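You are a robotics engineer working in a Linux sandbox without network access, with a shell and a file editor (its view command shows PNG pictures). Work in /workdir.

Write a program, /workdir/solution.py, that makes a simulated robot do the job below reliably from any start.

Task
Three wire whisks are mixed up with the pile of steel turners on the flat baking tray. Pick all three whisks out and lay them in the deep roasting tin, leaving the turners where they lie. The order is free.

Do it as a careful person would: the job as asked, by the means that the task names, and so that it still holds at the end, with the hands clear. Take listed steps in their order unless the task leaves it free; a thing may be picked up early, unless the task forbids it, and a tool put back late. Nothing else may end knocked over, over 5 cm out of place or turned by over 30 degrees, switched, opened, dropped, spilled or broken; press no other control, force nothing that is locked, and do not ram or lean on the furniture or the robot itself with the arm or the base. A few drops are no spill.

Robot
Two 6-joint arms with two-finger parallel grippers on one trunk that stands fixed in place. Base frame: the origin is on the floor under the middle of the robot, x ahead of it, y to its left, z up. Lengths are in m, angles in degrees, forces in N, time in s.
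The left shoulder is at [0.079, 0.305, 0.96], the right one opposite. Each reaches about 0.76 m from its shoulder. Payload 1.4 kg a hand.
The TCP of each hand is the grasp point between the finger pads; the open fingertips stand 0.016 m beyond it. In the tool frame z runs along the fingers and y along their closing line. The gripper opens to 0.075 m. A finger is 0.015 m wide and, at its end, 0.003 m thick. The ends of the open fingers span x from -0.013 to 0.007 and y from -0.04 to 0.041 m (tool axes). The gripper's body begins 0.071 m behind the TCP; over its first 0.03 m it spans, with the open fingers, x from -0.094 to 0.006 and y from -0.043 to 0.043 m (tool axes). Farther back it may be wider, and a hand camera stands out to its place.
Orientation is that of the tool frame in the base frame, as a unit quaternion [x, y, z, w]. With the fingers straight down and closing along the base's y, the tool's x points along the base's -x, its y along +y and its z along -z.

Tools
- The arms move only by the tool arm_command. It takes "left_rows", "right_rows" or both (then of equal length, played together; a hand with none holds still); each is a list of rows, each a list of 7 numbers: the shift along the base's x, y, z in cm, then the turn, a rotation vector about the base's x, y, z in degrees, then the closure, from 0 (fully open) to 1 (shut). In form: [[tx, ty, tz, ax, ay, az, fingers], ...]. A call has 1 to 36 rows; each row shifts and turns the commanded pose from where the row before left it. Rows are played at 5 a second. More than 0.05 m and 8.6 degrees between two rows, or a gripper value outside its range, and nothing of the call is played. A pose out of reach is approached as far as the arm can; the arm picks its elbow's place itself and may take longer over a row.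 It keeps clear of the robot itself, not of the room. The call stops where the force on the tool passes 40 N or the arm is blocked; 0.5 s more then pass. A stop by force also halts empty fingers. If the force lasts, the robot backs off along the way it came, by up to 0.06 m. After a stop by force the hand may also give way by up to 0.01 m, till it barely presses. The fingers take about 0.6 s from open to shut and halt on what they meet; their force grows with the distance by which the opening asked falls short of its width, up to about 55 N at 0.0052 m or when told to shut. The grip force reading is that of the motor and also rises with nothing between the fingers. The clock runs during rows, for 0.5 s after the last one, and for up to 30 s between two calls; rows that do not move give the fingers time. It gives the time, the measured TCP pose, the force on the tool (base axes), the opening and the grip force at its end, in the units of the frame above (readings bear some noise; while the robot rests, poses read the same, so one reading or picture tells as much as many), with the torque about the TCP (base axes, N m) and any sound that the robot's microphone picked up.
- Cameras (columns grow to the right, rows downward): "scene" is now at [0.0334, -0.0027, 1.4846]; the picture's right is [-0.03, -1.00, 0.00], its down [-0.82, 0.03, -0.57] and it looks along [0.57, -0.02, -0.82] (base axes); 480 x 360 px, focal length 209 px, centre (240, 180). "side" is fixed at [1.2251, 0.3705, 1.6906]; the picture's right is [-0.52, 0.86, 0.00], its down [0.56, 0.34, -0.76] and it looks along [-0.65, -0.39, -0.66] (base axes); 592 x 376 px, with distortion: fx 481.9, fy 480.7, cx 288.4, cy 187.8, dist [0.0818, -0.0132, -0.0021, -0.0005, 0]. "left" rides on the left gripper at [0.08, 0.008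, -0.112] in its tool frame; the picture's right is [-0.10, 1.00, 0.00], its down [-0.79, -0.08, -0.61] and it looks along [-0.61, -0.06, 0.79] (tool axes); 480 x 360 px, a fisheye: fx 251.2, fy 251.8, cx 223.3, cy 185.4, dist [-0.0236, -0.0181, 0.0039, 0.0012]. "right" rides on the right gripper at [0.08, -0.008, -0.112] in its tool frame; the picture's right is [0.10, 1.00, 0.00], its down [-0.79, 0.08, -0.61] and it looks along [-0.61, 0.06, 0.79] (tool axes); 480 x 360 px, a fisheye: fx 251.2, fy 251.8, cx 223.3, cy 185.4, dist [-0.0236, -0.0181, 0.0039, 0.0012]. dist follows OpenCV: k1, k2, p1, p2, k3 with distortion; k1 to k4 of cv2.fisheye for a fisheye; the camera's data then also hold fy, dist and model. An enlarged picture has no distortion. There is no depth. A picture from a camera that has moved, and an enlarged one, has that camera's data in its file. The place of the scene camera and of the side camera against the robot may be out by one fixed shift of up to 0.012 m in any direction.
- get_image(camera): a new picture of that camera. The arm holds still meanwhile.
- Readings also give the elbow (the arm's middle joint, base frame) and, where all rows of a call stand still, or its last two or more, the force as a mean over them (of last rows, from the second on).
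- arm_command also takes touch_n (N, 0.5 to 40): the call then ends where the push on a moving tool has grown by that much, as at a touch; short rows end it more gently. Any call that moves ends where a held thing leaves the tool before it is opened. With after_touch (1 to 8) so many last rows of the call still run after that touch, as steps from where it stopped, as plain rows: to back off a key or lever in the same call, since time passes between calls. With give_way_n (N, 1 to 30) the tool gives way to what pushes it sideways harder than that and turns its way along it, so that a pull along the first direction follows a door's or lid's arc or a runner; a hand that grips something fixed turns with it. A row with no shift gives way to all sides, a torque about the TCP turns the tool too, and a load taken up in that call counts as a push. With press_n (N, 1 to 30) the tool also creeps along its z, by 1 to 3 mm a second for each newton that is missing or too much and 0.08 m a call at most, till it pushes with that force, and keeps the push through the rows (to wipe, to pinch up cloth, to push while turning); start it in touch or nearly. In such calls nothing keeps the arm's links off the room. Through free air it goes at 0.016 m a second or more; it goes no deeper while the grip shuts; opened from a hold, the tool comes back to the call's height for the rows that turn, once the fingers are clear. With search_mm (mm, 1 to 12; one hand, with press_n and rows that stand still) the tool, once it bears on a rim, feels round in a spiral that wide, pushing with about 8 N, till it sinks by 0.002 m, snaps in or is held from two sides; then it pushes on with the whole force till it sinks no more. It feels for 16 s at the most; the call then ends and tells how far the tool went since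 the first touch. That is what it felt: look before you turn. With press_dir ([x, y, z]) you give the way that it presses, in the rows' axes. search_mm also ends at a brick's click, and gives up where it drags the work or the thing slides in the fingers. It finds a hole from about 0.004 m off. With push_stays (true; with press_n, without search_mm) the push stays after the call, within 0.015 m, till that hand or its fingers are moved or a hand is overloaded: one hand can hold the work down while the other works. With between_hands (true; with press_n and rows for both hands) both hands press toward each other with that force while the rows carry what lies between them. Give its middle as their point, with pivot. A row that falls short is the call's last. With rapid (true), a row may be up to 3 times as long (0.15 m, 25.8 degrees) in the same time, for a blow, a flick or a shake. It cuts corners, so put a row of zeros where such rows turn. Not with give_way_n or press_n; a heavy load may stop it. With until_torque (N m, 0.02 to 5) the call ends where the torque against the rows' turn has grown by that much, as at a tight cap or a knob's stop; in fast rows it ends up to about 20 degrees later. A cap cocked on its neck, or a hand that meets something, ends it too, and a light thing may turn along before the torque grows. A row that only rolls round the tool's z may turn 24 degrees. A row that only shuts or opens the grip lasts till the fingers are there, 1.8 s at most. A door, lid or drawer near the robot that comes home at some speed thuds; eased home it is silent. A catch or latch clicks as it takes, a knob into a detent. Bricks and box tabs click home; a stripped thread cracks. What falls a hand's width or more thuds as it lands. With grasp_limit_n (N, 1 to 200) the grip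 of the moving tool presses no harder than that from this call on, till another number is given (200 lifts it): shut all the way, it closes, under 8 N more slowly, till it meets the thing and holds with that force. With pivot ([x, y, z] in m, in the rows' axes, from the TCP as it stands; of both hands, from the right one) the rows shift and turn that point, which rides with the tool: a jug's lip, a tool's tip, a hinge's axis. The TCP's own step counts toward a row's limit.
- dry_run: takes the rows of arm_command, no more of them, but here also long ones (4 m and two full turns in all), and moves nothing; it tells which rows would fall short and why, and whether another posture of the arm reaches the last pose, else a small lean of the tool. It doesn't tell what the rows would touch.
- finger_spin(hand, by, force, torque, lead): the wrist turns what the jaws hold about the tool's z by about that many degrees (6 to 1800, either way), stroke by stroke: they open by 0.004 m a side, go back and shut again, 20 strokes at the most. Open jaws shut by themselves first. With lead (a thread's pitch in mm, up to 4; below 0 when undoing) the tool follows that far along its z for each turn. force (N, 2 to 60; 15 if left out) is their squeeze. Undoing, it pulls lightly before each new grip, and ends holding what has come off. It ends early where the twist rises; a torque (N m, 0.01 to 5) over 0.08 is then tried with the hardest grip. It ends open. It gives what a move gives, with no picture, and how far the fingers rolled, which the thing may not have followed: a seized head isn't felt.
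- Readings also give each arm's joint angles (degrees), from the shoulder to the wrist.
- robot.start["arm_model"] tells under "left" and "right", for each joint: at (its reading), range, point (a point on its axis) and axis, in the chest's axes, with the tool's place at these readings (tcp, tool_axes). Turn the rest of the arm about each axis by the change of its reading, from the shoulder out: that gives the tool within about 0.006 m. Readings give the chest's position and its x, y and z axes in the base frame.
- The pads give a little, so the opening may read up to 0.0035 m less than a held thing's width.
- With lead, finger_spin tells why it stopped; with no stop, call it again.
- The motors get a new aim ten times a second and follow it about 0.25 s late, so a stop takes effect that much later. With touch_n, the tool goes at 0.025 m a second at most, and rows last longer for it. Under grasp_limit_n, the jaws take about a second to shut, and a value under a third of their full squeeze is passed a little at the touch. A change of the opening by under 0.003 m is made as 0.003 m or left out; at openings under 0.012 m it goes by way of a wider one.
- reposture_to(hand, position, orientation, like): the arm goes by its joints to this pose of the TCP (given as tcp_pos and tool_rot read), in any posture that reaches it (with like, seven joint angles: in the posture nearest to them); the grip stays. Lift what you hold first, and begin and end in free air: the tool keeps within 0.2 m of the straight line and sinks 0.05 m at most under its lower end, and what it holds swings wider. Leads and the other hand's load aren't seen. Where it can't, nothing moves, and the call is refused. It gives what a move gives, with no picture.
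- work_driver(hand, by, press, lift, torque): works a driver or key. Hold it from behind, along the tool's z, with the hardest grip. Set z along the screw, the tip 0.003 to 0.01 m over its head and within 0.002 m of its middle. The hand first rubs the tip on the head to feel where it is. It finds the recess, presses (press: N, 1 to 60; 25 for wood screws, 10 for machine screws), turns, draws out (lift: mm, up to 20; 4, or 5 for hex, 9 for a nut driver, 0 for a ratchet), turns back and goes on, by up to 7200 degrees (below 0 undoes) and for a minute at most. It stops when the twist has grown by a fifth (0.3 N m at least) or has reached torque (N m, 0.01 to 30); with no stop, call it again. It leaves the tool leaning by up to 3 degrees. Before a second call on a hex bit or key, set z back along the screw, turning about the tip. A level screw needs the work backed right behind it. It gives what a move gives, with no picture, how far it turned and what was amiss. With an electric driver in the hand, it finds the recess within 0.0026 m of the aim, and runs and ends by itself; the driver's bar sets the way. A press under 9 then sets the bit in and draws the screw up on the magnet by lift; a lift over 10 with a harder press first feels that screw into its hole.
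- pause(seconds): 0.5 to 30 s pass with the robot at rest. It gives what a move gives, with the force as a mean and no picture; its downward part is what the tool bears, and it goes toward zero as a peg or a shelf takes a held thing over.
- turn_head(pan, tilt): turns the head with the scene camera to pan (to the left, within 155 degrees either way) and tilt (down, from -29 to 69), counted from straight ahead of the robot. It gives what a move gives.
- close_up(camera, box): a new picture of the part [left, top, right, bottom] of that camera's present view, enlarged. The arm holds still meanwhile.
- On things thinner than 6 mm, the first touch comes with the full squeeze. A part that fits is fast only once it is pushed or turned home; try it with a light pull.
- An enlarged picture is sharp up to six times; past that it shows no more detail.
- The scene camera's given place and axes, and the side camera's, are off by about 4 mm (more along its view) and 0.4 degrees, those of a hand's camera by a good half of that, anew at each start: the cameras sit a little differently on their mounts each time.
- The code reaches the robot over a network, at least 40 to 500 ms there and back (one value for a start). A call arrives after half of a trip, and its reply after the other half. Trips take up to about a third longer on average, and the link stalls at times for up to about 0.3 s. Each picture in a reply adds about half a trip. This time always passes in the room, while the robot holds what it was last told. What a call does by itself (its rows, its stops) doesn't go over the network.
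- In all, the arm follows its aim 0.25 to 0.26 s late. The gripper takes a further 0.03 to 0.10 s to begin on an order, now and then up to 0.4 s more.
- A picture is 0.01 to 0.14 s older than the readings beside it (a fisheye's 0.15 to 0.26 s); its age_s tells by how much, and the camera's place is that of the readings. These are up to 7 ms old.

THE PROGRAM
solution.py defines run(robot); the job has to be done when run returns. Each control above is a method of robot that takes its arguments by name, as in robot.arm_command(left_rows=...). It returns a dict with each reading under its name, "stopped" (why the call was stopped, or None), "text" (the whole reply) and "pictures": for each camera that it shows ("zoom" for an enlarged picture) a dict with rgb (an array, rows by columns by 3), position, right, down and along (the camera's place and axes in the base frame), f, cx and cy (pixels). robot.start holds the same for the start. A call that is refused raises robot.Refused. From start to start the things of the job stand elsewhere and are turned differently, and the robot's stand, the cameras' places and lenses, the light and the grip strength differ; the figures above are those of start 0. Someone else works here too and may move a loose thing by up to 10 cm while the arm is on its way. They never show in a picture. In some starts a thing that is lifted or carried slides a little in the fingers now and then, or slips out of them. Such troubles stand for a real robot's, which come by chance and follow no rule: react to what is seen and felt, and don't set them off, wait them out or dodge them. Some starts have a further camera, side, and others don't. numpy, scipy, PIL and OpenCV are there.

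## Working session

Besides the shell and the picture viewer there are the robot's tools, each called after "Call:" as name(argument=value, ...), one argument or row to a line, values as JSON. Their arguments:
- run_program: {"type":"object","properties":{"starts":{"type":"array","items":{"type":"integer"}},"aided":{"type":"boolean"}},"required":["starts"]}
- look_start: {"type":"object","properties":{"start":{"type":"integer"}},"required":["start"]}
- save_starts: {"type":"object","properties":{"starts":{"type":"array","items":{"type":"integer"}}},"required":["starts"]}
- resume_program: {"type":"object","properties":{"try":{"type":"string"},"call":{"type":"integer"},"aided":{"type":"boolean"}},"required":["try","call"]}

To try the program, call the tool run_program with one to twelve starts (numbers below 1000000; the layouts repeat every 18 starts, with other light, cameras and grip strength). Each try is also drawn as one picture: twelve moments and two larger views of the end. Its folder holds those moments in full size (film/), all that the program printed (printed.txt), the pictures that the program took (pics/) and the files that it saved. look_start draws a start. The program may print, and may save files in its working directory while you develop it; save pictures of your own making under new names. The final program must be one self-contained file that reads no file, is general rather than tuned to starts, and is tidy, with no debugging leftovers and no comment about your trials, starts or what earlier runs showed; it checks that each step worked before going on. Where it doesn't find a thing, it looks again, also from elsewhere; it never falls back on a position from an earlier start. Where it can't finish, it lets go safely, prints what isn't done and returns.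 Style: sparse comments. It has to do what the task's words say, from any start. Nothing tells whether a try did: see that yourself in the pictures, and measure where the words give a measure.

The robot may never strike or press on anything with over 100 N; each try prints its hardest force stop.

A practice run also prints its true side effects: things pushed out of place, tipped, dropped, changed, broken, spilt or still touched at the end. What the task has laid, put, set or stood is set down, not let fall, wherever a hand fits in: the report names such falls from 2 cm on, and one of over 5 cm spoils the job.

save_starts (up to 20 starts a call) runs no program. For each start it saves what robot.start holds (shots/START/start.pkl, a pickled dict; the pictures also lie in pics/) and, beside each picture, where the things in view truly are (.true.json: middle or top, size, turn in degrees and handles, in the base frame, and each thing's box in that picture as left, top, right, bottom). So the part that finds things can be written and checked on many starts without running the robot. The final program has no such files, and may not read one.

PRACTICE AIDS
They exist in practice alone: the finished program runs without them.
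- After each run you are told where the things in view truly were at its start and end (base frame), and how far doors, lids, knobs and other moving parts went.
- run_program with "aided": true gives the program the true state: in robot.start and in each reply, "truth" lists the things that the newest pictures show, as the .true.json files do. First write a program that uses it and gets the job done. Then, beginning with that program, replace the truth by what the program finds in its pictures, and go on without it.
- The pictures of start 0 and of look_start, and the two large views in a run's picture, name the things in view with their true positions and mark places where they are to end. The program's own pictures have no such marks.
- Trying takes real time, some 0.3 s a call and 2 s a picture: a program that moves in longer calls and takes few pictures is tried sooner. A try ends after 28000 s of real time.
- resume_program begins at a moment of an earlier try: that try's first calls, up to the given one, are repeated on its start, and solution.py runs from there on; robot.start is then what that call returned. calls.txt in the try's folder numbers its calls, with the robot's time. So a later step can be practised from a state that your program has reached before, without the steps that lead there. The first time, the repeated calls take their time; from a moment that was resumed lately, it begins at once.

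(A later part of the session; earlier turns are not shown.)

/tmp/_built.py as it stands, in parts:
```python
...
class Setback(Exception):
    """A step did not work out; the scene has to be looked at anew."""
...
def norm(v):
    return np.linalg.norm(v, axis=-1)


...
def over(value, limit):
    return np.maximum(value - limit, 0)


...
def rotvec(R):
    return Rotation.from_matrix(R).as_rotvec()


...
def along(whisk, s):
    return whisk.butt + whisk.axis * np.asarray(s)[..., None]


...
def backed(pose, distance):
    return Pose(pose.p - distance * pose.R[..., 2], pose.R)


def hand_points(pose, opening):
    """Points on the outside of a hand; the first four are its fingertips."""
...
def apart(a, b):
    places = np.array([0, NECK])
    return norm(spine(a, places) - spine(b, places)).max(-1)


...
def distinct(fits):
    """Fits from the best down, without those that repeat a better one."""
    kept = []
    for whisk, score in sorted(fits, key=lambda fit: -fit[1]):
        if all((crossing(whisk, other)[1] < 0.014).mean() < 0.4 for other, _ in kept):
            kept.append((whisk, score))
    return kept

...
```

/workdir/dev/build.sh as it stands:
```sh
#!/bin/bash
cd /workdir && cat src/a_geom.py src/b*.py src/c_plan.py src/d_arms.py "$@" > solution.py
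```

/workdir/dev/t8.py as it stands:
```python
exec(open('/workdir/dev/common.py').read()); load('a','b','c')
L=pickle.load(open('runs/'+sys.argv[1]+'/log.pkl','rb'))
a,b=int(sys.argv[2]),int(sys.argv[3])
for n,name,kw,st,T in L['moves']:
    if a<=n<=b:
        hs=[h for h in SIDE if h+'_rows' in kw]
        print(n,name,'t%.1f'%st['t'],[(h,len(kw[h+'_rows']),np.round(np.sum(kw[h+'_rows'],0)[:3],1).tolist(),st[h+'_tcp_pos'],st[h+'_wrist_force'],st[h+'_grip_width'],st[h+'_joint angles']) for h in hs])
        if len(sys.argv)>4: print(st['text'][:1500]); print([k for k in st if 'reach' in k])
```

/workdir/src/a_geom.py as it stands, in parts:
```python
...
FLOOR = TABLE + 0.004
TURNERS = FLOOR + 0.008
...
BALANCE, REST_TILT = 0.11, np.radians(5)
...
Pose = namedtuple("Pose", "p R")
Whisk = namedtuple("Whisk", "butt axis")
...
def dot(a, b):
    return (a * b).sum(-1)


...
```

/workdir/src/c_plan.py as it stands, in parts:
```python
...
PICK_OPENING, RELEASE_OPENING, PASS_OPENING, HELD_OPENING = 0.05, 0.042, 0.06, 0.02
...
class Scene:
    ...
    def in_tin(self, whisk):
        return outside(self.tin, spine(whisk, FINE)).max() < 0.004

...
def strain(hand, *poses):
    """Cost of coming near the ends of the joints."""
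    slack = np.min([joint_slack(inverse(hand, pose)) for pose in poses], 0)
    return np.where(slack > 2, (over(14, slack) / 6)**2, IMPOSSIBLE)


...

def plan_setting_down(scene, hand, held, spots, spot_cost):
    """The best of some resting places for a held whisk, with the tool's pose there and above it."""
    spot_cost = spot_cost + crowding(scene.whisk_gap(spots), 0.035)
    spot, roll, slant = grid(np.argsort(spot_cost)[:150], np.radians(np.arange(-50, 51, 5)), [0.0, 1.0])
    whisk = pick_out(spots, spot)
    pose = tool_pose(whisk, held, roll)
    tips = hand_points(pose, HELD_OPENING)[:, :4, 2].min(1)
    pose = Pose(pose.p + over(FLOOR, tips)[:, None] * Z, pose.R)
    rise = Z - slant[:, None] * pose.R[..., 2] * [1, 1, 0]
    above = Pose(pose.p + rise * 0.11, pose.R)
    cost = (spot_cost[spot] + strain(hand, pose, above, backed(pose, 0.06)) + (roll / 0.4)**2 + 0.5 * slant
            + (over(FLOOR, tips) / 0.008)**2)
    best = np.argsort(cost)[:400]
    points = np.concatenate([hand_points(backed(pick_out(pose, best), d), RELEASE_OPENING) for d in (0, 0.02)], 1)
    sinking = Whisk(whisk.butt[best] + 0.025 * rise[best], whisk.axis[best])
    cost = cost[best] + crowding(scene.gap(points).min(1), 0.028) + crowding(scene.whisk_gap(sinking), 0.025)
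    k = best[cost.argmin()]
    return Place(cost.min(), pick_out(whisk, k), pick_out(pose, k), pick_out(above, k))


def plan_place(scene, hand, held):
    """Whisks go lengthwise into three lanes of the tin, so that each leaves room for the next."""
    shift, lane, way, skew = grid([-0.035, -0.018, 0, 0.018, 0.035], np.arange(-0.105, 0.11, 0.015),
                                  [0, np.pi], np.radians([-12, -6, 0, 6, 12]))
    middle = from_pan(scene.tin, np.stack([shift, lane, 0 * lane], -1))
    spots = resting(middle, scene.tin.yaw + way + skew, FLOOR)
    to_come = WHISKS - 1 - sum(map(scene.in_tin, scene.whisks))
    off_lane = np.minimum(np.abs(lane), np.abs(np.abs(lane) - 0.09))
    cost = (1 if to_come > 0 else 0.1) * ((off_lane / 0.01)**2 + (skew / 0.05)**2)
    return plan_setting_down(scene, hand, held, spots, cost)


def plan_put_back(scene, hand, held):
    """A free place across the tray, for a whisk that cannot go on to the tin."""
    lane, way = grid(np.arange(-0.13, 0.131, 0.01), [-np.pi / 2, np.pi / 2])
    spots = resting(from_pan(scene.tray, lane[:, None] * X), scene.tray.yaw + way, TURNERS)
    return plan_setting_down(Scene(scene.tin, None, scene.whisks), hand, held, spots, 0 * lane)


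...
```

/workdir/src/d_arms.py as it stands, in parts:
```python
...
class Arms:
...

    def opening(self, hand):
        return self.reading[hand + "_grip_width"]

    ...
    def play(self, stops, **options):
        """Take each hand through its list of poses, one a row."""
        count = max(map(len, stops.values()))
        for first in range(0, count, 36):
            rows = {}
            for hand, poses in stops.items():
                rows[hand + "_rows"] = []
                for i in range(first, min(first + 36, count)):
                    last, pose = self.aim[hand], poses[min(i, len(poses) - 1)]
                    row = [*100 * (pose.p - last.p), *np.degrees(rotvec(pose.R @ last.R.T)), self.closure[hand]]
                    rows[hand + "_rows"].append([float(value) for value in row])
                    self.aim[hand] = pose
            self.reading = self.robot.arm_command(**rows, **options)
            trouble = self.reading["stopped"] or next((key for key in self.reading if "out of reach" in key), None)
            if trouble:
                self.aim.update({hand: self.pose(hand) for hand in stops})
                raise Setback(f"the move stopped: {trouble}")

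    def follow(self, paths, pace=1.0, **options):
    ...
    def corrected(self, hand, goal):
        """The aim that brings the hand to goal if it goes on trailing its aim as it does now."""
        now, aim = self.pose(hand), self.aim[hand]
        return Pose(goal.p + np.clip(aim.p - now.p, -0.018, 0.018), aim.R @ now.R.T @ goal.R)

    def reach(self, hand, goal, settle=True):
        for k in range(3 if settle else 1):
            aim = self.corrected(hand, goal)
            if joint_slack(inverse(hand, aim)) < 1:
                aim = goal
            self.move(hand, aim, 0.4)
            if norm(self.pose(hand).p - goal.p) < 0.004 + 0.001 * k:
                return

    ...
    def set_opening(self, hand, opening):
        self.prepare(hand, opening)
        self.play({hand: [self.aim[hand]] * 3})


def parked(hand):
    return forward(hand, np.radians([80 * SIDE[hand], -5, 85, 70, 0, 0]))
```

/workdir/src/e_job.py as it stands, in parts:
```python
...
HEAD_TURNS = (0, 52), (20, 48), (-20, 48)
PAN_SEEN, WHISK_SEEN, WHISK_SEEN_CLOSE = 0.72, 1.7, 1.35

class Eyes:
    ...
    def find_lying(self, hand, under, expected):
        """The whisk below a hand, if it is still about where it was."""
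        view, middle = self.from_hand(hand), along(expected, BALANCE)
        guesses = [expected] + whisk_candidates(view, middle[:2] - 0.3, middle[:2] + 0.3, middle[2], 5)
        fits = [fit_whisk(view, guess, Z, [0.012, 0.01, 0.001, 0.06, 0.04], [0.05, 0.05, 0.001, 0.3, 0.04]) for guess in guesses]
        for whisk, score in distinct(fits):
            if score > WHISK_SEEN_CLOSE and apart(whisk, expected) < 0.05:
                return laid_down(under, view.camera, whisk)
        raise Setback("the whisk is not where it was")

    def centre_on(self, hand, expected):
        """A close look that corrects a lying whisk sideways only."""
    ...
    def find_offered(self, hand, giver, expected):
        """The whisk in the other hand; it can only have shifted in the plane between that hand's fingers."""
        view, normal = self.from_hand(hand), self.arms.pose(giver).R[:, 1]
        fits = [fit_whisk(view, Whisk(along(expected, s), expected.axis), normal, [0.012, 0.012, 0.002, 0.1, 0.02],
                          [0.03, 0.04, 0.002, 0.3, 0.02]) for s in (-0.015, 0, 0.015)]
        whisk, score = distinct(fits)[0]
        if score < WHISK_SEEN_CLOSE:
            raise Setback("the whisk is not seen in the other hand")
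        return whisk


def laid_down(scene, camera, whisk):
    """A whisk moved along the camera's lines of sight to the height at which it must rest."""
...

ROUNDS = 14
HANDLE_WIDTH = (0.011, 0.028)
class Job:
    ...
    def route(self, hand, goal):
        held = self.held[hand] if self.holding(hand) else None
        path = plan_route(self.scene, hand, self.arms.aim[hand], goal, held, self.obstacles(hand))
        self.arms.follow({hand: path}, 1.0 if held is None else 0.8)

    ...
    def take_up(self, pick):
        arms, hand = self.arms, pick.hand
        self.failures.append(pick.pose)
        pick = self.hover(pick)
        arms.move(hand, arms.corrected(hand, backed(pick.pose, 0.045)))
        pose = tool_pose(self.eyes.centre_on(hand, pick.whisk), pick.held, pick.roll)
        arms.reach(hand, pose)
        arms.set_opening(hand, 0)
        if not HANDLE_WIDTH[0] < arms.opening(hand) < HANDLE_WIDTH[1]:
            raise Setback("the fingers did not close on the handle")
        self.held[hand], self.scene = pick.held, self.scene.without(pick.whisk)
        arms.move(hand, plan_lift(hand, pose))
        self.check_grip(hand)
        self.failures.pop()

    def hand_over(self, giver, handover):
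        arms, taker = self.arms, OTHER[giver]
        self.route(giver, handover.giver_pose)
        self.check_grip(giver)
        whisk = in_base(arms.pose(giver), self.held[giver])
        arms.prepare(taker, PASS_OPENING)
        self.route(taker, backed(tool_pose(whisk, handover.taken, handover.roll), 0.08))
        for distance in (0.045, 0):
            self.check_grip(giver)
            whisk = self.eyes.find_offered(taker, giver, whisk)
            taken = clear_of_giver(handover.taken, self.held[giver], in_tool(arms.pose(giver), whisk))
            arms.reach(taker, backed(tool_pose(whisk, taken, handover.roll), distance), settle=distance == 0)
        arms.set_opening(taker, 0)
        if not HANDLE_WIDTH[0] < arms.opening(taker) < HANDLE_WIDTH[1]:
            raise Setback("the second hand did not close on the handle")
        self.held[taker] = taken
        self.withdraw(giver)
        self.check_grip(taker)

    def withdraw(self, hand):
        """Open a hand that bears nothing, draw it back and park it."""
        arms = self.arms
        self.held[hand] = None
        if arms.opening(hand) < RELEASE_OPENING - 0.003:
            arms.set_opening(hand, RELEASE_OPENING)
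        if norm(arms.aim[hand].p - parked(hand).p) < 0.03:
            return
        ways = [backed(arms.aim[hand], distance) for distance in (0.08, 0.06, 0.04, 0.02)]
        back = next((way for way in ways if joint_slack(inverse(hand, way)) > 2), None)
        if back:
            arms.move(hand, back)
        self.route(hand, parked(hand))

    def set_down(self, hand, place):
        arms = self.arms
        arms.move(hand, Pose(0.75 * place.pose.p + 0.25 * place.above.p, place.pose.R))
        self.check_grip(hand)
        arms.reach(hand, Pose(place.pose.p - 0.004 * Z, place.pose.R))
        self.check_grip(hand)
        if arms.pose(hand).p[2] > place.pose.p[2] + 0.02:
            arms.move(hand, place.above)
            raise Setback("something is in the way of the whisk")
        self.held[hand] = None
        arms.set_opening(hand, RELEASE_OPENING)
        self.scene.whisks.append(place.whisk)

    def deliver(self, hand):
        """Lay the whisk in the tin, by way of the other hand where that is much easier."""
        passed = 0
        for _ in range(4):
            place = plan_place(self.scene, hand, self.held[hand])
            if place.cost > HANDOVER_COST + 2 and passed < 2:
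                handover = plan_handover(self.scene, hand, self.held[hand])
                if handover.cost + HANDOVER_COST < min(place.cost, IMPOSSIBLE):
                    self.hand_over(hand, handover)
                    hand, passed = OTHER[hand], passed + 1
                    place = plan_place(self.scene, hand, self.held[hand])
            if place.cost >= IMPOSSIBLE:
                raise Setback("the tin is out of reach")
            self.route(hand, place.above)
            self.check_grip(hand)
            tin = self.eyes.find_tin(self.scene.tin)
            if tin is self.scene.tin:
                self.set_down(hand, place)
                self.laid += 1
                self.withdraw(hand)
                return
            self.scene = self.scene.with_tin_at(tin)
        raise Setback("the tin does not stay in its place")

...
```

```bash
cd /workdir && python3 - <<'E'
import re
def sub(f,a,b):
    s=open(f).read(); assert s.count(a)==1,(f,a,s.count(a)); open(f,'w').write(s.replace(a,b))
f='src/d_arms.py'
sub(f,'''            rows = {}
            for hand, poses in stops.items():''','''            rows, trail = {}, {hand: self.trail(hand) for hand in stops}
            for hand, poses in stops.items():''')
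sub(f,'''            trouble = self.reading["stopped"] or next((key for key in self.reading if "out of reach" in key), None)
            if trouble:
                self.aim.update({hand: self.pose(hand) for hand in stops})
                raise Setback(f"the move stopped: {trouble}")
''','''            if self.reading["stopped"]:
                self.aim.update({hand: self.pose(hand) for hand in stops})
                raise Setback(self.reading["stopped"])
            for hand in stops:
                if any(key.startswith(hand + " hand out of reach") for key in self.reading):
                    wanted, now = self.aim[hand], self.pose(hand)
                    self.aim[hand] = Pose(now.p - trail[hand], now.R)
                    if norm(self.aim[hand].p - wanted.p) > 0.025 or norm(rotvec(now.R @ wanted.R.T)) > 0.2:
                        raise Setback(f"the {hand} arm does not reach its place")
''')
sub(f,'''    def opening(self, hand):
        return''','''    def trail(self, hand):
        """How far the soft joints leave the hand off its aim."""
        return self.pose(hand).p - self.aim[hand].p

    def opening(self, hand):
        return''')
sub(f,'''        now, aim = self.pose(hand), self.aim[hand]
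        return Pose(goal.p + np.clip(aim.p - now.p, -0.018, 0.018), aim.R @ now.R.T @ goal.R)''',
'''        return Pose(goal.p - np.clip(self.trail(hand), -0.018, 0.018), self.aim[hand].R @ self.pose(hand).R.T @ goal.R)''')
sub(f,'''    def reach(self, hand, goal, settle=True):
        for k in range(3 if settle else 1):''','''    def reach(self, hand, goal, tries):
        for k in range(tries):''')
sub(f,'''        self.play({hand: [self.aim[hand]] * 3})
''','''        self.play({hand: [self.aim[hand]] * 3})

    def ease(self, hand):
        """Stop pressing on what is under the hand."""
        excess = over(self.trail(hand)[2], 0.007)
        if excess > 0.002:
            self.play({hand: [Pose(self.aim[hand].p + excess * Z, self.aim[hand].R)]})
''')
f='src/c_plan.py'
sub(f,'''def plan_setting_down(scene, hand, held, spots, spot_cost):''','''def plan_setting_down(scene, hand, held, spots, spot_cost, ground):''')
sub(f,'''    tips = hand_points(pose, HELD_OPENING)[:, :4, 2].min(1)
    pose = Pose(pose.p + over(FLOOR, tips)[:, None] * Z, pose.R)''','''    short = over(ground + 0.003, hand_points(pose, RELEASE_OPENING)[:, :4, 2].min(1))
    pose = Pose(pose.p + short[:, None] * Z, pose.R)''')
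sub(f,'''    cost = (spot_cost[spot] + strain(hand, pose, above, backed(pose, 0.06)) + (roll / 0.4)**2 + 0.5 * slant
            + (over(FLOOR, tips) / 0.008)**2)''','''    cost = spot_cost[spot] + strain(hand, pose, above, backed(pose, 0.06)) + (roll / 0.4)**2 + 0.5 * slant + (short / 0.012)**2''')
sub(f,'''    return plan_setting_down(scene, hand, held, spots, cost)''','''    return plan_setting_down(scene, hand, held, spots, cost, FLOOR)''')
sub(f,'''hand, held, spots, 0 * lane)''','''hand, held, spots, 0 * lane, TURNERS + 0.004)''')
f='src/e_job.py'
sub(f,'''        whisk, score = distinct(fits)[0]
        if score < WHISK_SEEN_CLOSE:
            raise Setback("the whisk is not seen in the other hand")
        return whisk
''','''        whisk, score = distinct(fits)[0]
        return whisk if score > HANDLE_SEEN else expected
''')
sub(f,'''PAN_SEEN, WHISK_SEEN, WHISK_SEEN_CLOSE = 0.72, 1.7, 1.35''','''PAN_SEEN, WHISK_SEEN, WHISK_SEEN_CLOSE, HANDLE_SEEN = 0.72, 1.7, 1.35, 0.85''')
sub(f,'''        arms.reach(hand, pose)
''','''        arms.reach(hand, pose, 2)
''')
sub(f,'''distance), settle=distance == 0)''','''distance), 1 if distance else 3)''')
sub(f,'''        arms.reach(hand, Pose(place.pose.p - 0.004 * Z, place.pose.R))
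''','''        arms.reach(hand, place.pose, 1)
''')
sub(f,'''        self.held[hand] = None
        arms.set_opening(hand, RELEASE_OPENING)
        self.scene.whisks.append(place.whisk)
''','''        arms.ease(hand)
        self.held[hand] = None
        self.laid += self.scene.in_tin(place.whisk)
        self.scene.whisks.append(place.whisk)
        arms.set_opening(hand, RELEASE_OPENING)
''')
sub(f,'''                self.set_down(hand, place)
                self.laid += 1
''','''                self.set_down(hand, place)
''')
sub(f,'''        self.route(hand, parked(hand))

    def set_down''','''        self.route(hand, parked(hand))
        if norm(arms.trail(hand)) > 0.015:
            arms.aim[hand] = arms.pose(hand)

    def set_down''')
sub(f,'''            if score > WHISK_SEEN_CLOSE and apart(whisk, expected) < 0.05:
                return laid_down(under, view.camera, whisk)''','''            if score > WHISK_SEEN_CLOSE and apart(whisk, expected) < 0.05:
                whisk = laid_down(under, view.camera, whisk)
                # Lengthwise this camera is the less exact one, so a small shift is mostly its own error.
                shift = dot(along(whisk, BALANCE) - middle, whisk.axis)
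                return Whisk(along(whisk, -0.6 * shift * (abs(shift) < 0.025)), whisk.axis)''')
sub(f,'ROUNDS = 14','ROUNDS = 9')
E
cat dev/build.sh; dev/build.sh src/e_job.py dev/recorder.py dev/debug.py; python3 -c "import solution"; time python3 dev/t6.py 2>&1 | tail -60
```

```text
#!/bin/bash
cd /workdir && cat src/a_geom.py src/b*.py src/c_plan.py src/d_arms.py "$@" > solution.py
0 l0.0 s0.09 f-1 z0.889 pb1 dir5 ho2 | l0.2 s0.09 f-1 z0.889 pb1 dir1000 ho2 H s0.039 f-1 | l0.5 s0.09 f-1 z0.891 pb1 dir1000 ho2 H s0.039 f-1
1 r4.8 s0.10 f1 z0.895 pb3 dir0 ho1004 | r7.2 s0.10 f1 z0.894 pb2 dir0 ho1006 | l1.2 s0.09 f-1 z0.895 pb0 dir1000 ho2 H s0.039 f-1
2 l0.0 s0.09 f-1 z0.889 pb1 dir4 ho3 | l0.2 s0.09 f-1 z0.889 pb1 dir10 ho4 H s0.039 f-1 | l0.3 s0.09 f-1 z0.891 pb1 dir1000 ho5 H s0.039 f-1
3 l1.2 s0.09 f-1 z0.895 pb2 dir4 ho2 | r4.6 s0.09 f1 z0.895 pb3 dir2 ho11 | l0.4 s0.09 f-1 z0.891 pb1 dir1000 ho2 H s0.039 f-1
4 l0.0 s0.09 f-1 z0.889 pb1 dir1000 ho2 H s0.039 f-1 | l0.2 s0.09 f-1 z0.889 pb1 dir1000 ho3 H s0.039 f-1 | l0.5 s0.09 f-1 z0.891 pb1 dir1000 ho3 H s0.039 f-1
5 l0.0 s0.09 f-1 z0.889 pb1 dir11 ho2 H s0.039 f-1 | l0.2 s0.09 f-1 z0.889 pb1 dir20 ho2 H s0.039 f-1 | l0.6 s0.09 f-1 z0.893 pb0 dir7 ho2 H s0.039 f-1
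7 l0.9 s0.09 f-1 z0.893 pb3 dir1000 ho4 H s0.027 f-1 | l1.7 s0.09 f-1 z0.890 pb2 dir1000 ho6 H s0.027 f-1 | l2.2 s0.09 f-1 z0.890 pb2 dir1000 ho10 H s0.027 f-1
8 l0.0 s0.09 f-1 z0.889 pb1 dir1000 ho2 H s0.039 f-1 | l0.2 s0.09 f-1 z0.889 pb1 dir1000 ho3 H s0.039 f-1 | l0.5 s0.09 f-1 z0.891 pb1 dir1000 ho4 H s0.039 f-1
9 l0.1 s0.09 f-1 z0.889 pb1 dir1000 ho2 H s0.039 f-1 | l0.3 s0.09 f-1 z0.891 pb1 dir1000 ho4 H s0.039 f-1 | l0.9 s0.09 f-1 z0.894 pb0 dir1000 ho5 H s0.039 f-1
10 l0.9 s0.09 f-1 z0.893 pb2 dir1 ho2 | l1.3 s0.09 f-1 z0.890 pb2 dir2 ho3 | l1.0 s0.09 f-1 z0.890 pb1 dir4 ho4
11 r4.4 s0.09 f1 z0.895 pb3 dir0 ho6 | r6.6 s0.10 f1 z0.894 pb1 dir0 ho12 | l0.6 s0.09 f-1 z0.893 pb0 dir1000 ho5 H s0.028 f-1
12 l0.0 s0.09 f-1 z0.889 pb1 dir1000 ho2 H s0.039 f-1 | l0.3 s0.09 f-1 z0.891 pb1 dir1000 ho2 H s0.039 f-1 | l0.6 s0.09 f-1 z0.893 pb1 dir1000 ho2 H s0.039 f-1
13 r4.1 s0.09 f1 z0.893 pb3 dir3 ho6 | l0.3 s0.09 f-1 z0.891 pb1 dir1000 ho2 H s0.039 f-1 | l0.6 s0.09 f-1 z0.893 pb1 dir1000 ho2 H s0.039 f-1
14 l0.0 s0.09 f-1 z0.889 pb1 dir2 ho2 | l0.6 s0.09 f-1 z0.893 pb0 dir4 ho2 | l0.2 s0.09 f-1 z0.889 pb1 dir1000 ho4 H s0.039 f-1
15 r6.6 s0.10 f1 z0.894 pb5 dir0 ho7 | l0.3 s0.09 f-1 z0.891 pb1 dir1000 ho3 H s0.039 f-1 | l0.9 s0.09 f-1 z0.894 pb0 dir1000 ho4 H s0.039 f-1
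16 l0.6 s0.09 f-1 z0.892 pb3 dir3 ho2 | l0.0 s0.09 f-1 z0.889 pb1 dir1000 ho2 H s0.039 f-1 | l0.2 s0.09 f-1 z0.889 pb1 dir1000 ho2 H s0.039 f-1
17 l0.6 s0.09 f-1 z0.892 pb2 dir2 ho2 | r5.3 s0.10 f1 z0.895 pb5 dir1 ho7 | l0.2 s0.09 f-1 z0.889 pb1 dir8 ho2 H s0.039 f-1
real	0m58.655s
user	0m53.690s
sys	0m5.083s
```

Call:
run_program(
  starts=[18,19,20,21,22,23,26,27,28,29,30,32],
  aided=true,
)

```text
start 18: the program ran to its end; ended at 239 s after 126 calls; force stops 0; side effects: none; picture: runs/010_start18/film.png
truly, at the start (base frame, m): whisk middle [0.591, 0.277, 0.895], turned -87.0 degrees; sheet top [0.632, -0.172, 0.864], turned -148.0 degrees; whisk middle [0.499, 0.269, 0.9], turned -90.0 degrees; whisk middle [0.394, 0.278, 0.896], turned -86.0 degrees; turner middle [0.505, 0.278, 0.87], turned -180.0 degrees; turner middle [0.505, 0.368, 0.87], turned 0.0 degrees; baking tray middle [0.515, 0.279, 0.87], turned 0.0 degrees; turner middle [0.505, 0.188, 0.87], turned 0.0 degrees; roasting tin middle [0.632, -0.172, 0.885], turned -148.0 degrees
truly, at the end (base frame, m): whisk middle [0.648, -0.256, 0.882], turned 20.0 degrees; sheet top [0.631, -0.171, 0.864], turned -148.0 degrees; whisk middle [0.632, -0.178, 0.888], turned 23.0 degrees; whisk middle [0.557, -0.091, 0.888], turned 37.0 degrees
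Done: all three whisks lie in the tin.

start 19: the program ran to its end; ended at 358 s after 203 calls; force stops 0; side effects: none; picture: runs/010_start19/film.png
truly, at the start (base frame, m): whisk middle [0.641, 0.101, 0.895], turned -87.0 degrees; sheet top [0.542, -0.331, 0.864], turned -45.0 degrees; whisk middle [0.549, 0.093, 0.9], turned -90.0 degrees; whisk middle [0.444, 0.102, 0.896], turned -86.0 degrees; roasting tin middle [0.542, -0.331, 0.885], turned -45.0 degrees; turner middle [0.555, 0.192, 0.87], turned 0.0 degrees; turner middle [0.555, 0.102, 0.87], turned -180.0 degrees; baking tray middle [0.565, 0.103, 0.87], turned 0.0 degrees; turner middle [0.555, 0.012, 0.87], turned 0.0 degrees
truly, at the end (base frame, m): whisk middle [0.641, 0.101, 0.895], turned -87.0 degrees; sheet top [0.542, -0.331, 0.864], turned -45.0 degrees; whisk middle [0.567, -0.307, 0.878], turned -35.0 degrees; whisk middle [0.452, -0.376, 0.888], turned 135.0 degrees
Setback: the whisk is not where it was.
Setback: the whisk is not where it was.
Setback: the whisk is not where it was.
Setback: the whisk is not where it was.
Setback: the whisk is not where it was.
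Setback: the whisk is not where it was.
Setback: the whisk is not where it was.
Not done: 1 of the whisks not seen in the tin.

start 20: the program ran to its end; ended at 294 s after 125 calls; force stops 0; side effects: none; picture: runs/010_start20/film.png
truly, at the start (base frame, m): whisk middle [0.564, 0.268, 0.895], turned -86.0 degrees; sheet top [0.595, -0.157, 0.864], turned -94.0 degrees; whisk middle [0.476, 0.261, 0.9], turned -90.0 degrees; whisk middle [0.369, 0.27, 0.896], turned -86.0 degrees; turner middle [0.481, 0.27, 0.87], turned -180.0 degrees; baking tray middle [0.491, 0.271, 0.87], turned 0.0 degrees; turner middle [0.481, 0.36, 0.87], turned 0.0 degrees; turner middle [0.481, 0.18, 0.87], turned 0.0 degrees; roasting tin middle [0.595, -0.157, 0.885], turned -94.0 degrees
truly, at the end (base frame, m): whisk middle [0.7, -0.182, 0.878], turned 78.0 degrees; sheet top [0.595, -0.157, 0.864], turned -94.0 degrees; whisk middle [0.597, -0.123, 0.882], turned 83.0 degrees; whisk middle [0.5, -0.115, 0.888], turned -97.0 degrees
Done: all three whisks lie in the tin.

start 21: the program ran to its end; ended at 262 s after 127 calls; force stops 0; side effects: none; picture: runs/010_start21/film.png
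truly, at the start (base frame, m): whisk middle [0.64, 0.098, 0.895], turned -87.0 degrees; sheet top [0.539, -0.267, 0.864], turned -168.0 degrees; whisk middle [0.55, 0.09, 0.9], turned -90.0 degrees; whisk middle [0.444, 0.099, 0.896], turned -86.0 degrees; roasting tin middle [0.539, -0.267, 0.885], turned -168.0 degrees; turner middle [0.555, 0.189, 0.87], turned 0.0 degrees; turner middle [0.555, 0.099, 0.87], turned -180.0 degrees; baking tray middle [0.565, 0.1, 0.87], turned 0.0 degrees; turner middle [0.555, 0.009, 0.87], turned 0.0 degrees
truly, at the end (base frame, m): whisk middle [0.577, -0.264, 0.878], turned 14.0 degrees; sheet top [0.539, -0.267, 0.864], turned -168.0 degrees; whisk middle [0.504, -0.19, 0.888], turned 4.0 degrees; whisk middle [0.533, -0.363, 0.892], turned -165.0 degrees
Setback: the whisk has moved.
Done: all three whisks lie in the tin.

start 22: the program ran to its end; ended at 242 s after 137 calls; force stops 0; side effects: none; picture: runs/010_start22/film.png
truly, at the start (base frame, m): whisk middle [0.591, 0.225, 0.895], turned -87.0 degrees; sheet top [0.691, -0.137, 0.864], turned -7.0 degrees; whisk middle [0.499, 0.217, 0.9], turned -90.0 degrees; whisk middle [0.393, 0.226, 0.896], turned -85.0 degrees; turner middle [0.505, 0.226, 0.87], turned -180.0 degrees; turner middle [0.505, 0.316, 0.87], turned 0.0 degrees; baking tray middle [0.515, 0.227, 0.87], turned 0.0 degrees; roasting tin middle [0.691, -0.137, 0.885], turned -7.0 degrees; turner middle [0.505, 0.136, 0.87], turned 0.0 degrees
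truly, at the end (base frame, m): whisk middle [0.667, -0.037, 0.882], turned -12.0 degrees; sheet top [0.691, -0.137, 0.864], turned -7.0 degrees; whisk middle [0.678, -0.143, 0.888], turned -17.0 degrees; whisk middle [0.663, -0.235, 0.888], turned -16.0 degrees
Done: all three whisks lie in the tin.

start 23: the program ran to its end; ended at 262 s after 133 calls; force stops 0; side effects: none; picture: runs/010_start23/film.png
truly, at the start (base frame, m): whisk middle [0.591, 0.305, 0.895], turned -87.0 degrees; sheet top [0.553, -0.125, 0.864], turned 166.0 degrees; whisk middle [0.499, 0.297, 0.9], turned -90.0 degrees; whisk middle [0.394, 0.306, 0.896], turned -86.0 degrees; turner middle [0.505, 0.306, 0.87], turned -180.0 degrees; baking tray middle [0.515, 0.307, 0.87], turned 0.0 degrees; turner middle [0.505, 0.396, 0.87], turned 0.0 degrees; turner middle [0.505, 0.216, 0.87], turned 0.0 degrees; roasting tin middle [0.553, -0.125, 0.885], turned 166.0 degrees
truly, at the end (base frame, m): whisk middle [0.558, -0.024, 0.882], turned -15.0 degrees; sheet top [0.553, -0.125, 0.864], turned 166.0 degrees; whisk middle [0.487, -0.183, 0.882], turned -15.0 degrees; whisk middle [0.576, -0.132, 0.888], turned -18.0 degrees
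Done: all three whisks lie in the tin.

start 26: the program ran to its end; ended at 248 s after 133 calls; force stops 0; side effects: none; picture: runs/010_start26/film.png
truly, at the start (base frame, m): whisk middle [0.591, 0.264, 0.895], turned -87.0 degrees; sheet top [0.532, -0.218, 0.864], turned -57.0 degrees; whisk middle [0.499, 0.257, 0.9], turned -90.0 degrees; whisk middle [0.394, 0.265, 0.896], turned -86.0 degrees; turner middle [0.505, 0.265, 0.87], turned -180.0 degrees; turner middle [0.505, 0.355, 0.87], turned 0.0 degrees; roasting tin middle [0.532, -0.218, 0.885], turned -57.0 degrees; baking tray middle [0.515, 0.266, 0.87], turned 0.0 degrees; turner middle [0.505, 0.175, 0.87], turned 0.0 degrees
truly, at the end (base frame, m): whisk middle [0.624, -0.177, 0.882], turned -58.0 degrees; sheet top [0.532, -0.218, 0.864], turned -57.0 degrees; whisk middle [0.561, -0.249, 0.888], turned -60.0 degrees; whisk middle [0.467, -0.301, 0.888], turned -63.0 degrees
Done: all three whisks lie in the tin.

start 27: the program ran to its end; ended at 252 s after 139 calls; force stops 0; side effects: none; picture: runs/010_start27/film.png
truly, at the start (base frame, m): whisk middle [0.641, 0.293, 0.895], turned -87.0 degrees; sheet top [0.689, -0.145, 0.864], turned -34.0 degrees; whisk middle [0.55, 0.285, 0.9], turned -90.0 degrees; whisk middle [0.444, 0.294, 0.896], turned -85.0 degrees; turner middle [0.555, 0.294, 0.87], turned -180.0 degrees; baking tray middle [0.565, 0.295, 0.87], turned 0.0 degrees; turner middle [0.555, 0.384, 0.87], turned 0.0 degrees; turner middle [0.555, 0.204, 0.87], turned 0.0 degrees; roasting tin middle [0.689, -0.145, 0.885], turned -34.0 degrees
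truly, at the end (base frame, m): whisk middle [0.733, -0.036, 0.882], turned -31.0 degrees; sheet top [0.689, -0.145, 0.864], turned -34.0 degrees; whisk middle [0.685, -0.131, 0.882], turned -35.0 degrees; whisk middle [0.611, -0.209, 0.888], turned -39.0 degrees
Done: all three whisks lie in the tin.

start 28: the program ran to its end; ended at 206 s after 116 calls; force stops 0; side effects: none; picture: runs/010_start28/film.png
truly, at the start (base frame, m): whisk middle [0.59, 0.457, 0.895], turned -87.0 degrees; sheet top [0.545, 0.02, 0.864], turned 82.0 degrees; whisk middle [0.499, 0.449, 0.9], turned -90.0 degrees; whisk middle [0.394, 0.458, 0.896], turned -86.0 degrees; turner middle [0.505, 0.368, 0.87], turned 0.0 degrees; turner middle [0.505, 0.458, 0.87], turned -180.0 degrees; baking tray middle [0.515, 0.459, 0.87], turned 0.0 degrees; roasting tin middle [0.545, 0.02, 0.885], turned 82.0 degrees; turner middle [0.505, 0.548, 0.87], turned 0.0 degrees
truly, at the end (base frame, m): whisk middle [0.461, 0.061, 0.892], turned -98.0 degrees; sheet top [0.545, 0.02, 0.864], turned 82.0 degrees; whisk middle [0.658, -0.002, 0.888], turned 79.0 degrees; whisk middle [0.566, 0.063, 0.892], turned 80.0 degrees
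Done: all three whisks lie in the tin.

start 29: the program ran to its end; ended at 264 s after 125 calls; force stops 0; side effects: none; picture: runs/010_start29/film.png
truly, at the start (base frame, m): whisk middle [0.601, 0.119, 0.895], turned -87.0 degrees; sheet top [0.554, -0.29, 0.864], turned -86.0 degrees; whisk middle [0.509, 0.112, 0.9], turned -91.0 degrees; whisk middle [0.403, 0.12, 0.896], turned -86.0 degrees; turner middle [0.515, 0.12, 0.87], turned -180.0 degrees; turner middle [0.515, 0.21, 0.87], turned 0.0 degrees; roasting tin middle [0.554, -0.29, 0.885], turned -86.0 degrees; baking tray middle [0.525, 0.121, 0.87], turned 0.0 degrees; turner middle [0.515, 0.03, 0.87], turned 0.0 degrees
truly, at the end (base frame, m): whisk middle [0.652, -0.261, 0.878], turned 81.0 degrees; sheet top [0.554, -0.29, 0.864], turned -86.0 degrees; whisk middle [0.555, -0.324, 0.888], turned 88.0 degrees; whisk middle [0.454, -0.301, 0.888], turned 90.0 degrees
Done: all three whisks lie in the tin.

start 30: the program ran to its end; ended at 267 s after 154 calls; force stops 0; side effects: none; picture: runs/010_start30/film.png
truly, at the start (base frame, m): whisk middle [0.59, 0.08, 0.895], turned -87.0 degrees; sheet top [0.571, -0.304, 0.864], turned -16.0 degrees; whisk middle [0.499, 0.072, 0.9], turned -90.0 degrees; whisk middle [0.394, 0.081, 0.896], turned -86.0 degrees; roasting tin middle [0.571, -0.304, 0.885], turned -16.0 degrees; turner middle [0.505, 0.171, 0.87], turned 0.0 degrees; turner middle [0.505, 0.081, 0.87], turned -180.0 degrees; baking tray middle [0.515, 0.082, 0.87], turned 0.0 degrees; turner middle [0.505, -0.009, 0.87], turned 0.0 degrees
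truly, at the end (base frame, m): whisk middle [0.601, -0.217, 0.882], turned -20.0 degrees; sheet top [0.571, -0.304, 0.864], turned -16.0 degrees; whisk middle [0.598, -0.403, 0.882], turned -20.0 degrees; whisk middle [0.55, -0.296, 0.888], turned 167.0 degrees
Setback: stopped in row 7 (left hand): the held thing left the tool; the commanded pose is now the measured one.
Done: all three whisks lie in the tin.

start 32: the program ran to its end; ended at 2 s after 2 calls; force stops 0; side effects: none; picture: runs/010_start32/film.png
truly, at the start (base frame, m): whisk middle [0.591, 0.307, 0.895], turned -87.0 degrees; sheet top [0.545, -0.151, 0.864], turned -101.0 degrees; whisk middle [0.499, 0.299, 0.9], turned -90.0 degrees; whisk middle [0.394, 0.308, 0.896], turned -85.0 degrees; roasting tin middle [0.545, -0.151, 0.885], turned -101.0 degrees; turner middle [0.505, 0.308, 0.87], turned -180.0 degrees; baking tray middle [0.515, 0.309, 0.87], turned 0.0 degrees; turner middle [0.505, 0.398, 0.87], turned 0.0 degrees; turner middle [0.505, 0.218, 0.87], turned 0.0 degrees
truly, at the end (base frame, m): whisk middle [0.591, 0.307, 0.895], turned -87.0 degrees; sheet top [0.545, -0.151, 0.864], turned -101.0 degrees; whisk middle [0.498, 0.296, 0.9], turned -90.0 degrees; whisk middle [0.393, 0.308, 0.896], turned -85.0 degrees; roasting tin middle [0.545, -0.151, 0.885], turned -101.0 degrees; turner middle [0.505, 0.308, 0.87], turned -180.0 degrees; baking tray middle [0.515, 0.309, 0.87], turned 0.0 degrees; turner middle [0.505, 0.398, 0.87], turned 0.0 degrees; turner middle [0.505, 0.218, 0.87], turned 0.0 degrees
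Setback: the right arm does not reach its place.
Setback: the right arm does not reach its place.
Not done: the arms could not be moved clear; no whisk was moved.
```

```bash
cd /workdir; python3 dev/t8.py 010_start32 1 3 x | grep -E "arm_command|reach|joint angles"; grep -E "choose|RAISED|lying" runs/010_start19/events.txt | cut -c1-220; grep -E "RAISED" runs/010_start21/events.txt; cat runs/010_start32/calls.txt | cut -c1-400
```

```text
1 arm_command t1.4 [('left', 5, [0.0, 0.0, 11.3], [0.2921, 0.3762, 0.9579], [-0.5, 0.6, -2.1], 0.0749, [-15.1, 3.7, 0.0, 106.0, 70.7, 90.4, -15.8]), ('right', 5, [0.0, 0.0, 11.3], [0.5083, -0.2961, 0.9348], [-14.1, -0.3, -5.2], 0.0749, [0.3, 52.4, 0.0, 38.4, 85.1, 89.4, -0.2])]
left_joint angles: [-15.1, 3.7, 0.0, 106.0, 70.7, 90.4, -15.8]
right_joint angles: [0.3, 52.4, 0.0, 38.4, 85.1, 89.4, -0.2]
right hand out of reach, approached as far as the arm can: row 3 (row 3: joint 4 at its end (1 is at the shoulder); short by 0.027 m and 0.0 degrees)
['right hand out of reach, approached as far as the arm can']
2 arm_command t2.4 [('left', 3, [0.0, 0.0, 0.0], [0.2922, 0.3763, 0.9579], [-0.4, -0.3, -2.7], 0.0749, [-15.1, 3.7, 0.0, 106.0, 70.7, 90.4, -15.8]), ('right', 3, [0.0, 0.0, 6.5], [0.5059, -0.296, 0.932], [-11.1, -0.7, -4.4], 0.0749, [0.3, 52.5, 0.0, 39.0, 85.2, 89.3, -0.2])]
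left_joint angles: [-15.1, 3.7, 0.0, 106.0, 70.7, 90.4, -15.8]
right_joint angles: [0.3, 52.5, 0.0, 39.0, 85.2, 89.3, -0.2]
right hand out of reach, approached as far as the arm can: row 1 (row 1: joint 4 at its end (1 is at the shoulder); short by 0.014 m and 0.0 degrees)
['right hand out of reach, approached as far as the arm can']
t6 c14 choose ('right', 4.8, '(0.448 0.105 0.895 y-86 t5)', 's0.095', 'ax', [0.94, -0.0, -0.34], 'roll30')
t32 c17 lying right (0.440 0.096 0.894 y-85 t5) d15 [1.45, 1.25, 0.92, 0.91] TRUE (0.444 0.102 0.896 y-86)
t66 c49 choose ('left', 0.5, '(0.553 0.084 0.895 y-91 t5)', 's0.093', 'ax', [-1.0, 0.0, 0.0], 'roll15')
t85 c51 lying left (0.543 0.087 0.896 y-90 t5) d13 [1.56, 1.48, 1.37, 1.1] TRUE (0.546 0.079 0.900 y-90)
t146 c91 choose ('left', 1.2, '(0.642 0.102 0.895 y-87 t5)', 's0.092', 'ax', [-0.98, 0.0, 0.17], 'roll25')
t165 c93 find_lying RAISED the whisk is not where it was [np.float64(1.09), np.float64(1.05), np.float64(1.17), np.float64(1.26), np.float64(1.3), np.float64(0.8)]
t176 c107 choose ('left', 3.7, '(0.642 0.103 0.895 y-87 t5)', 's0.060', 'ax', [-1.0, 0.0, 0.0], 'roll25')
t193 c109 find_lying RAISED the whisk is not where it was [np.float64(1.17), np.float64(1.17), np.float64(1.27), np.float64(1.14), np.float64(0.74), np.float64(0.66)]
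t205 c123 choose ('left', 4.7, '(0.642 0.102 0.895 y-87 t5)', 's0.092', 'ax', [-0.98, 0.0, 0.17], 'roll25')
t224 c125 find_lying RAISED the whisk is not where it was [np.float64(1.12), np.float64(1.07), np.float64(1.18), np.float64(1.32), np.float64(1.32), np.float64(1.27)]
t235 c139 choose ('left', 5.8, '(0.642 0.102 0.895 y-87 t5)', 's0.034', 'ax', [-0.98, 0.0, 0.17], 'roll20')
t257 c141 find_lying RAISED the whisk is not where it was [np.float64(1.04), np.float64(1.33), np.float64(1.34), np.float64(1.03), np.float64(0.95), np.float64(1.15)]
t268 c155 choose ('left', 7.8, '(0.641 0.103 0.895 y-87 t5)', 's0.092', 'ax', [-0.98, 0.0, 0.17], 'roll25')
t286 c157 find_lying RAISED the whisk is not where it was [np.float64(1.12), np.float64(1.07), np.float64(1.16), np.float64(1.27), np.float64(1.3), np.float64(0.79)]
t297 c171 choose ('left', 8.8, '(0.642 0.102 0.895 y-87 t5)', 's0.034', 'ax', [-0.98, 0.0, 0.17], 'roll20')
t314 c173 find_lying RAISED the whisk is not where it was [np.float64(1.08), np.float64(1.36), np.float64(1.35), np.float64(1.08), np.float64(0.99), np.float64(1.18)]
t326 c187 choose ('left', 10.0, '(0.642 0.102 0.895 y-87 t5)', 's0.060', 'ax', [-1.0, 0.0, 0.0], 'roll25')
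t343 c189 find_lying RAISED the whisk is not where it was [np.float64(1.23), np.float64(1.22), np.float64(1.29), np.float64(1.33), np.float64(1.13), np.float64(1.41)]
t31 c16 centre_on RAISED the whisk has moved [np.float64(1.28)]
1 1.4 s arm_command
2 2.4 s arm_command
```

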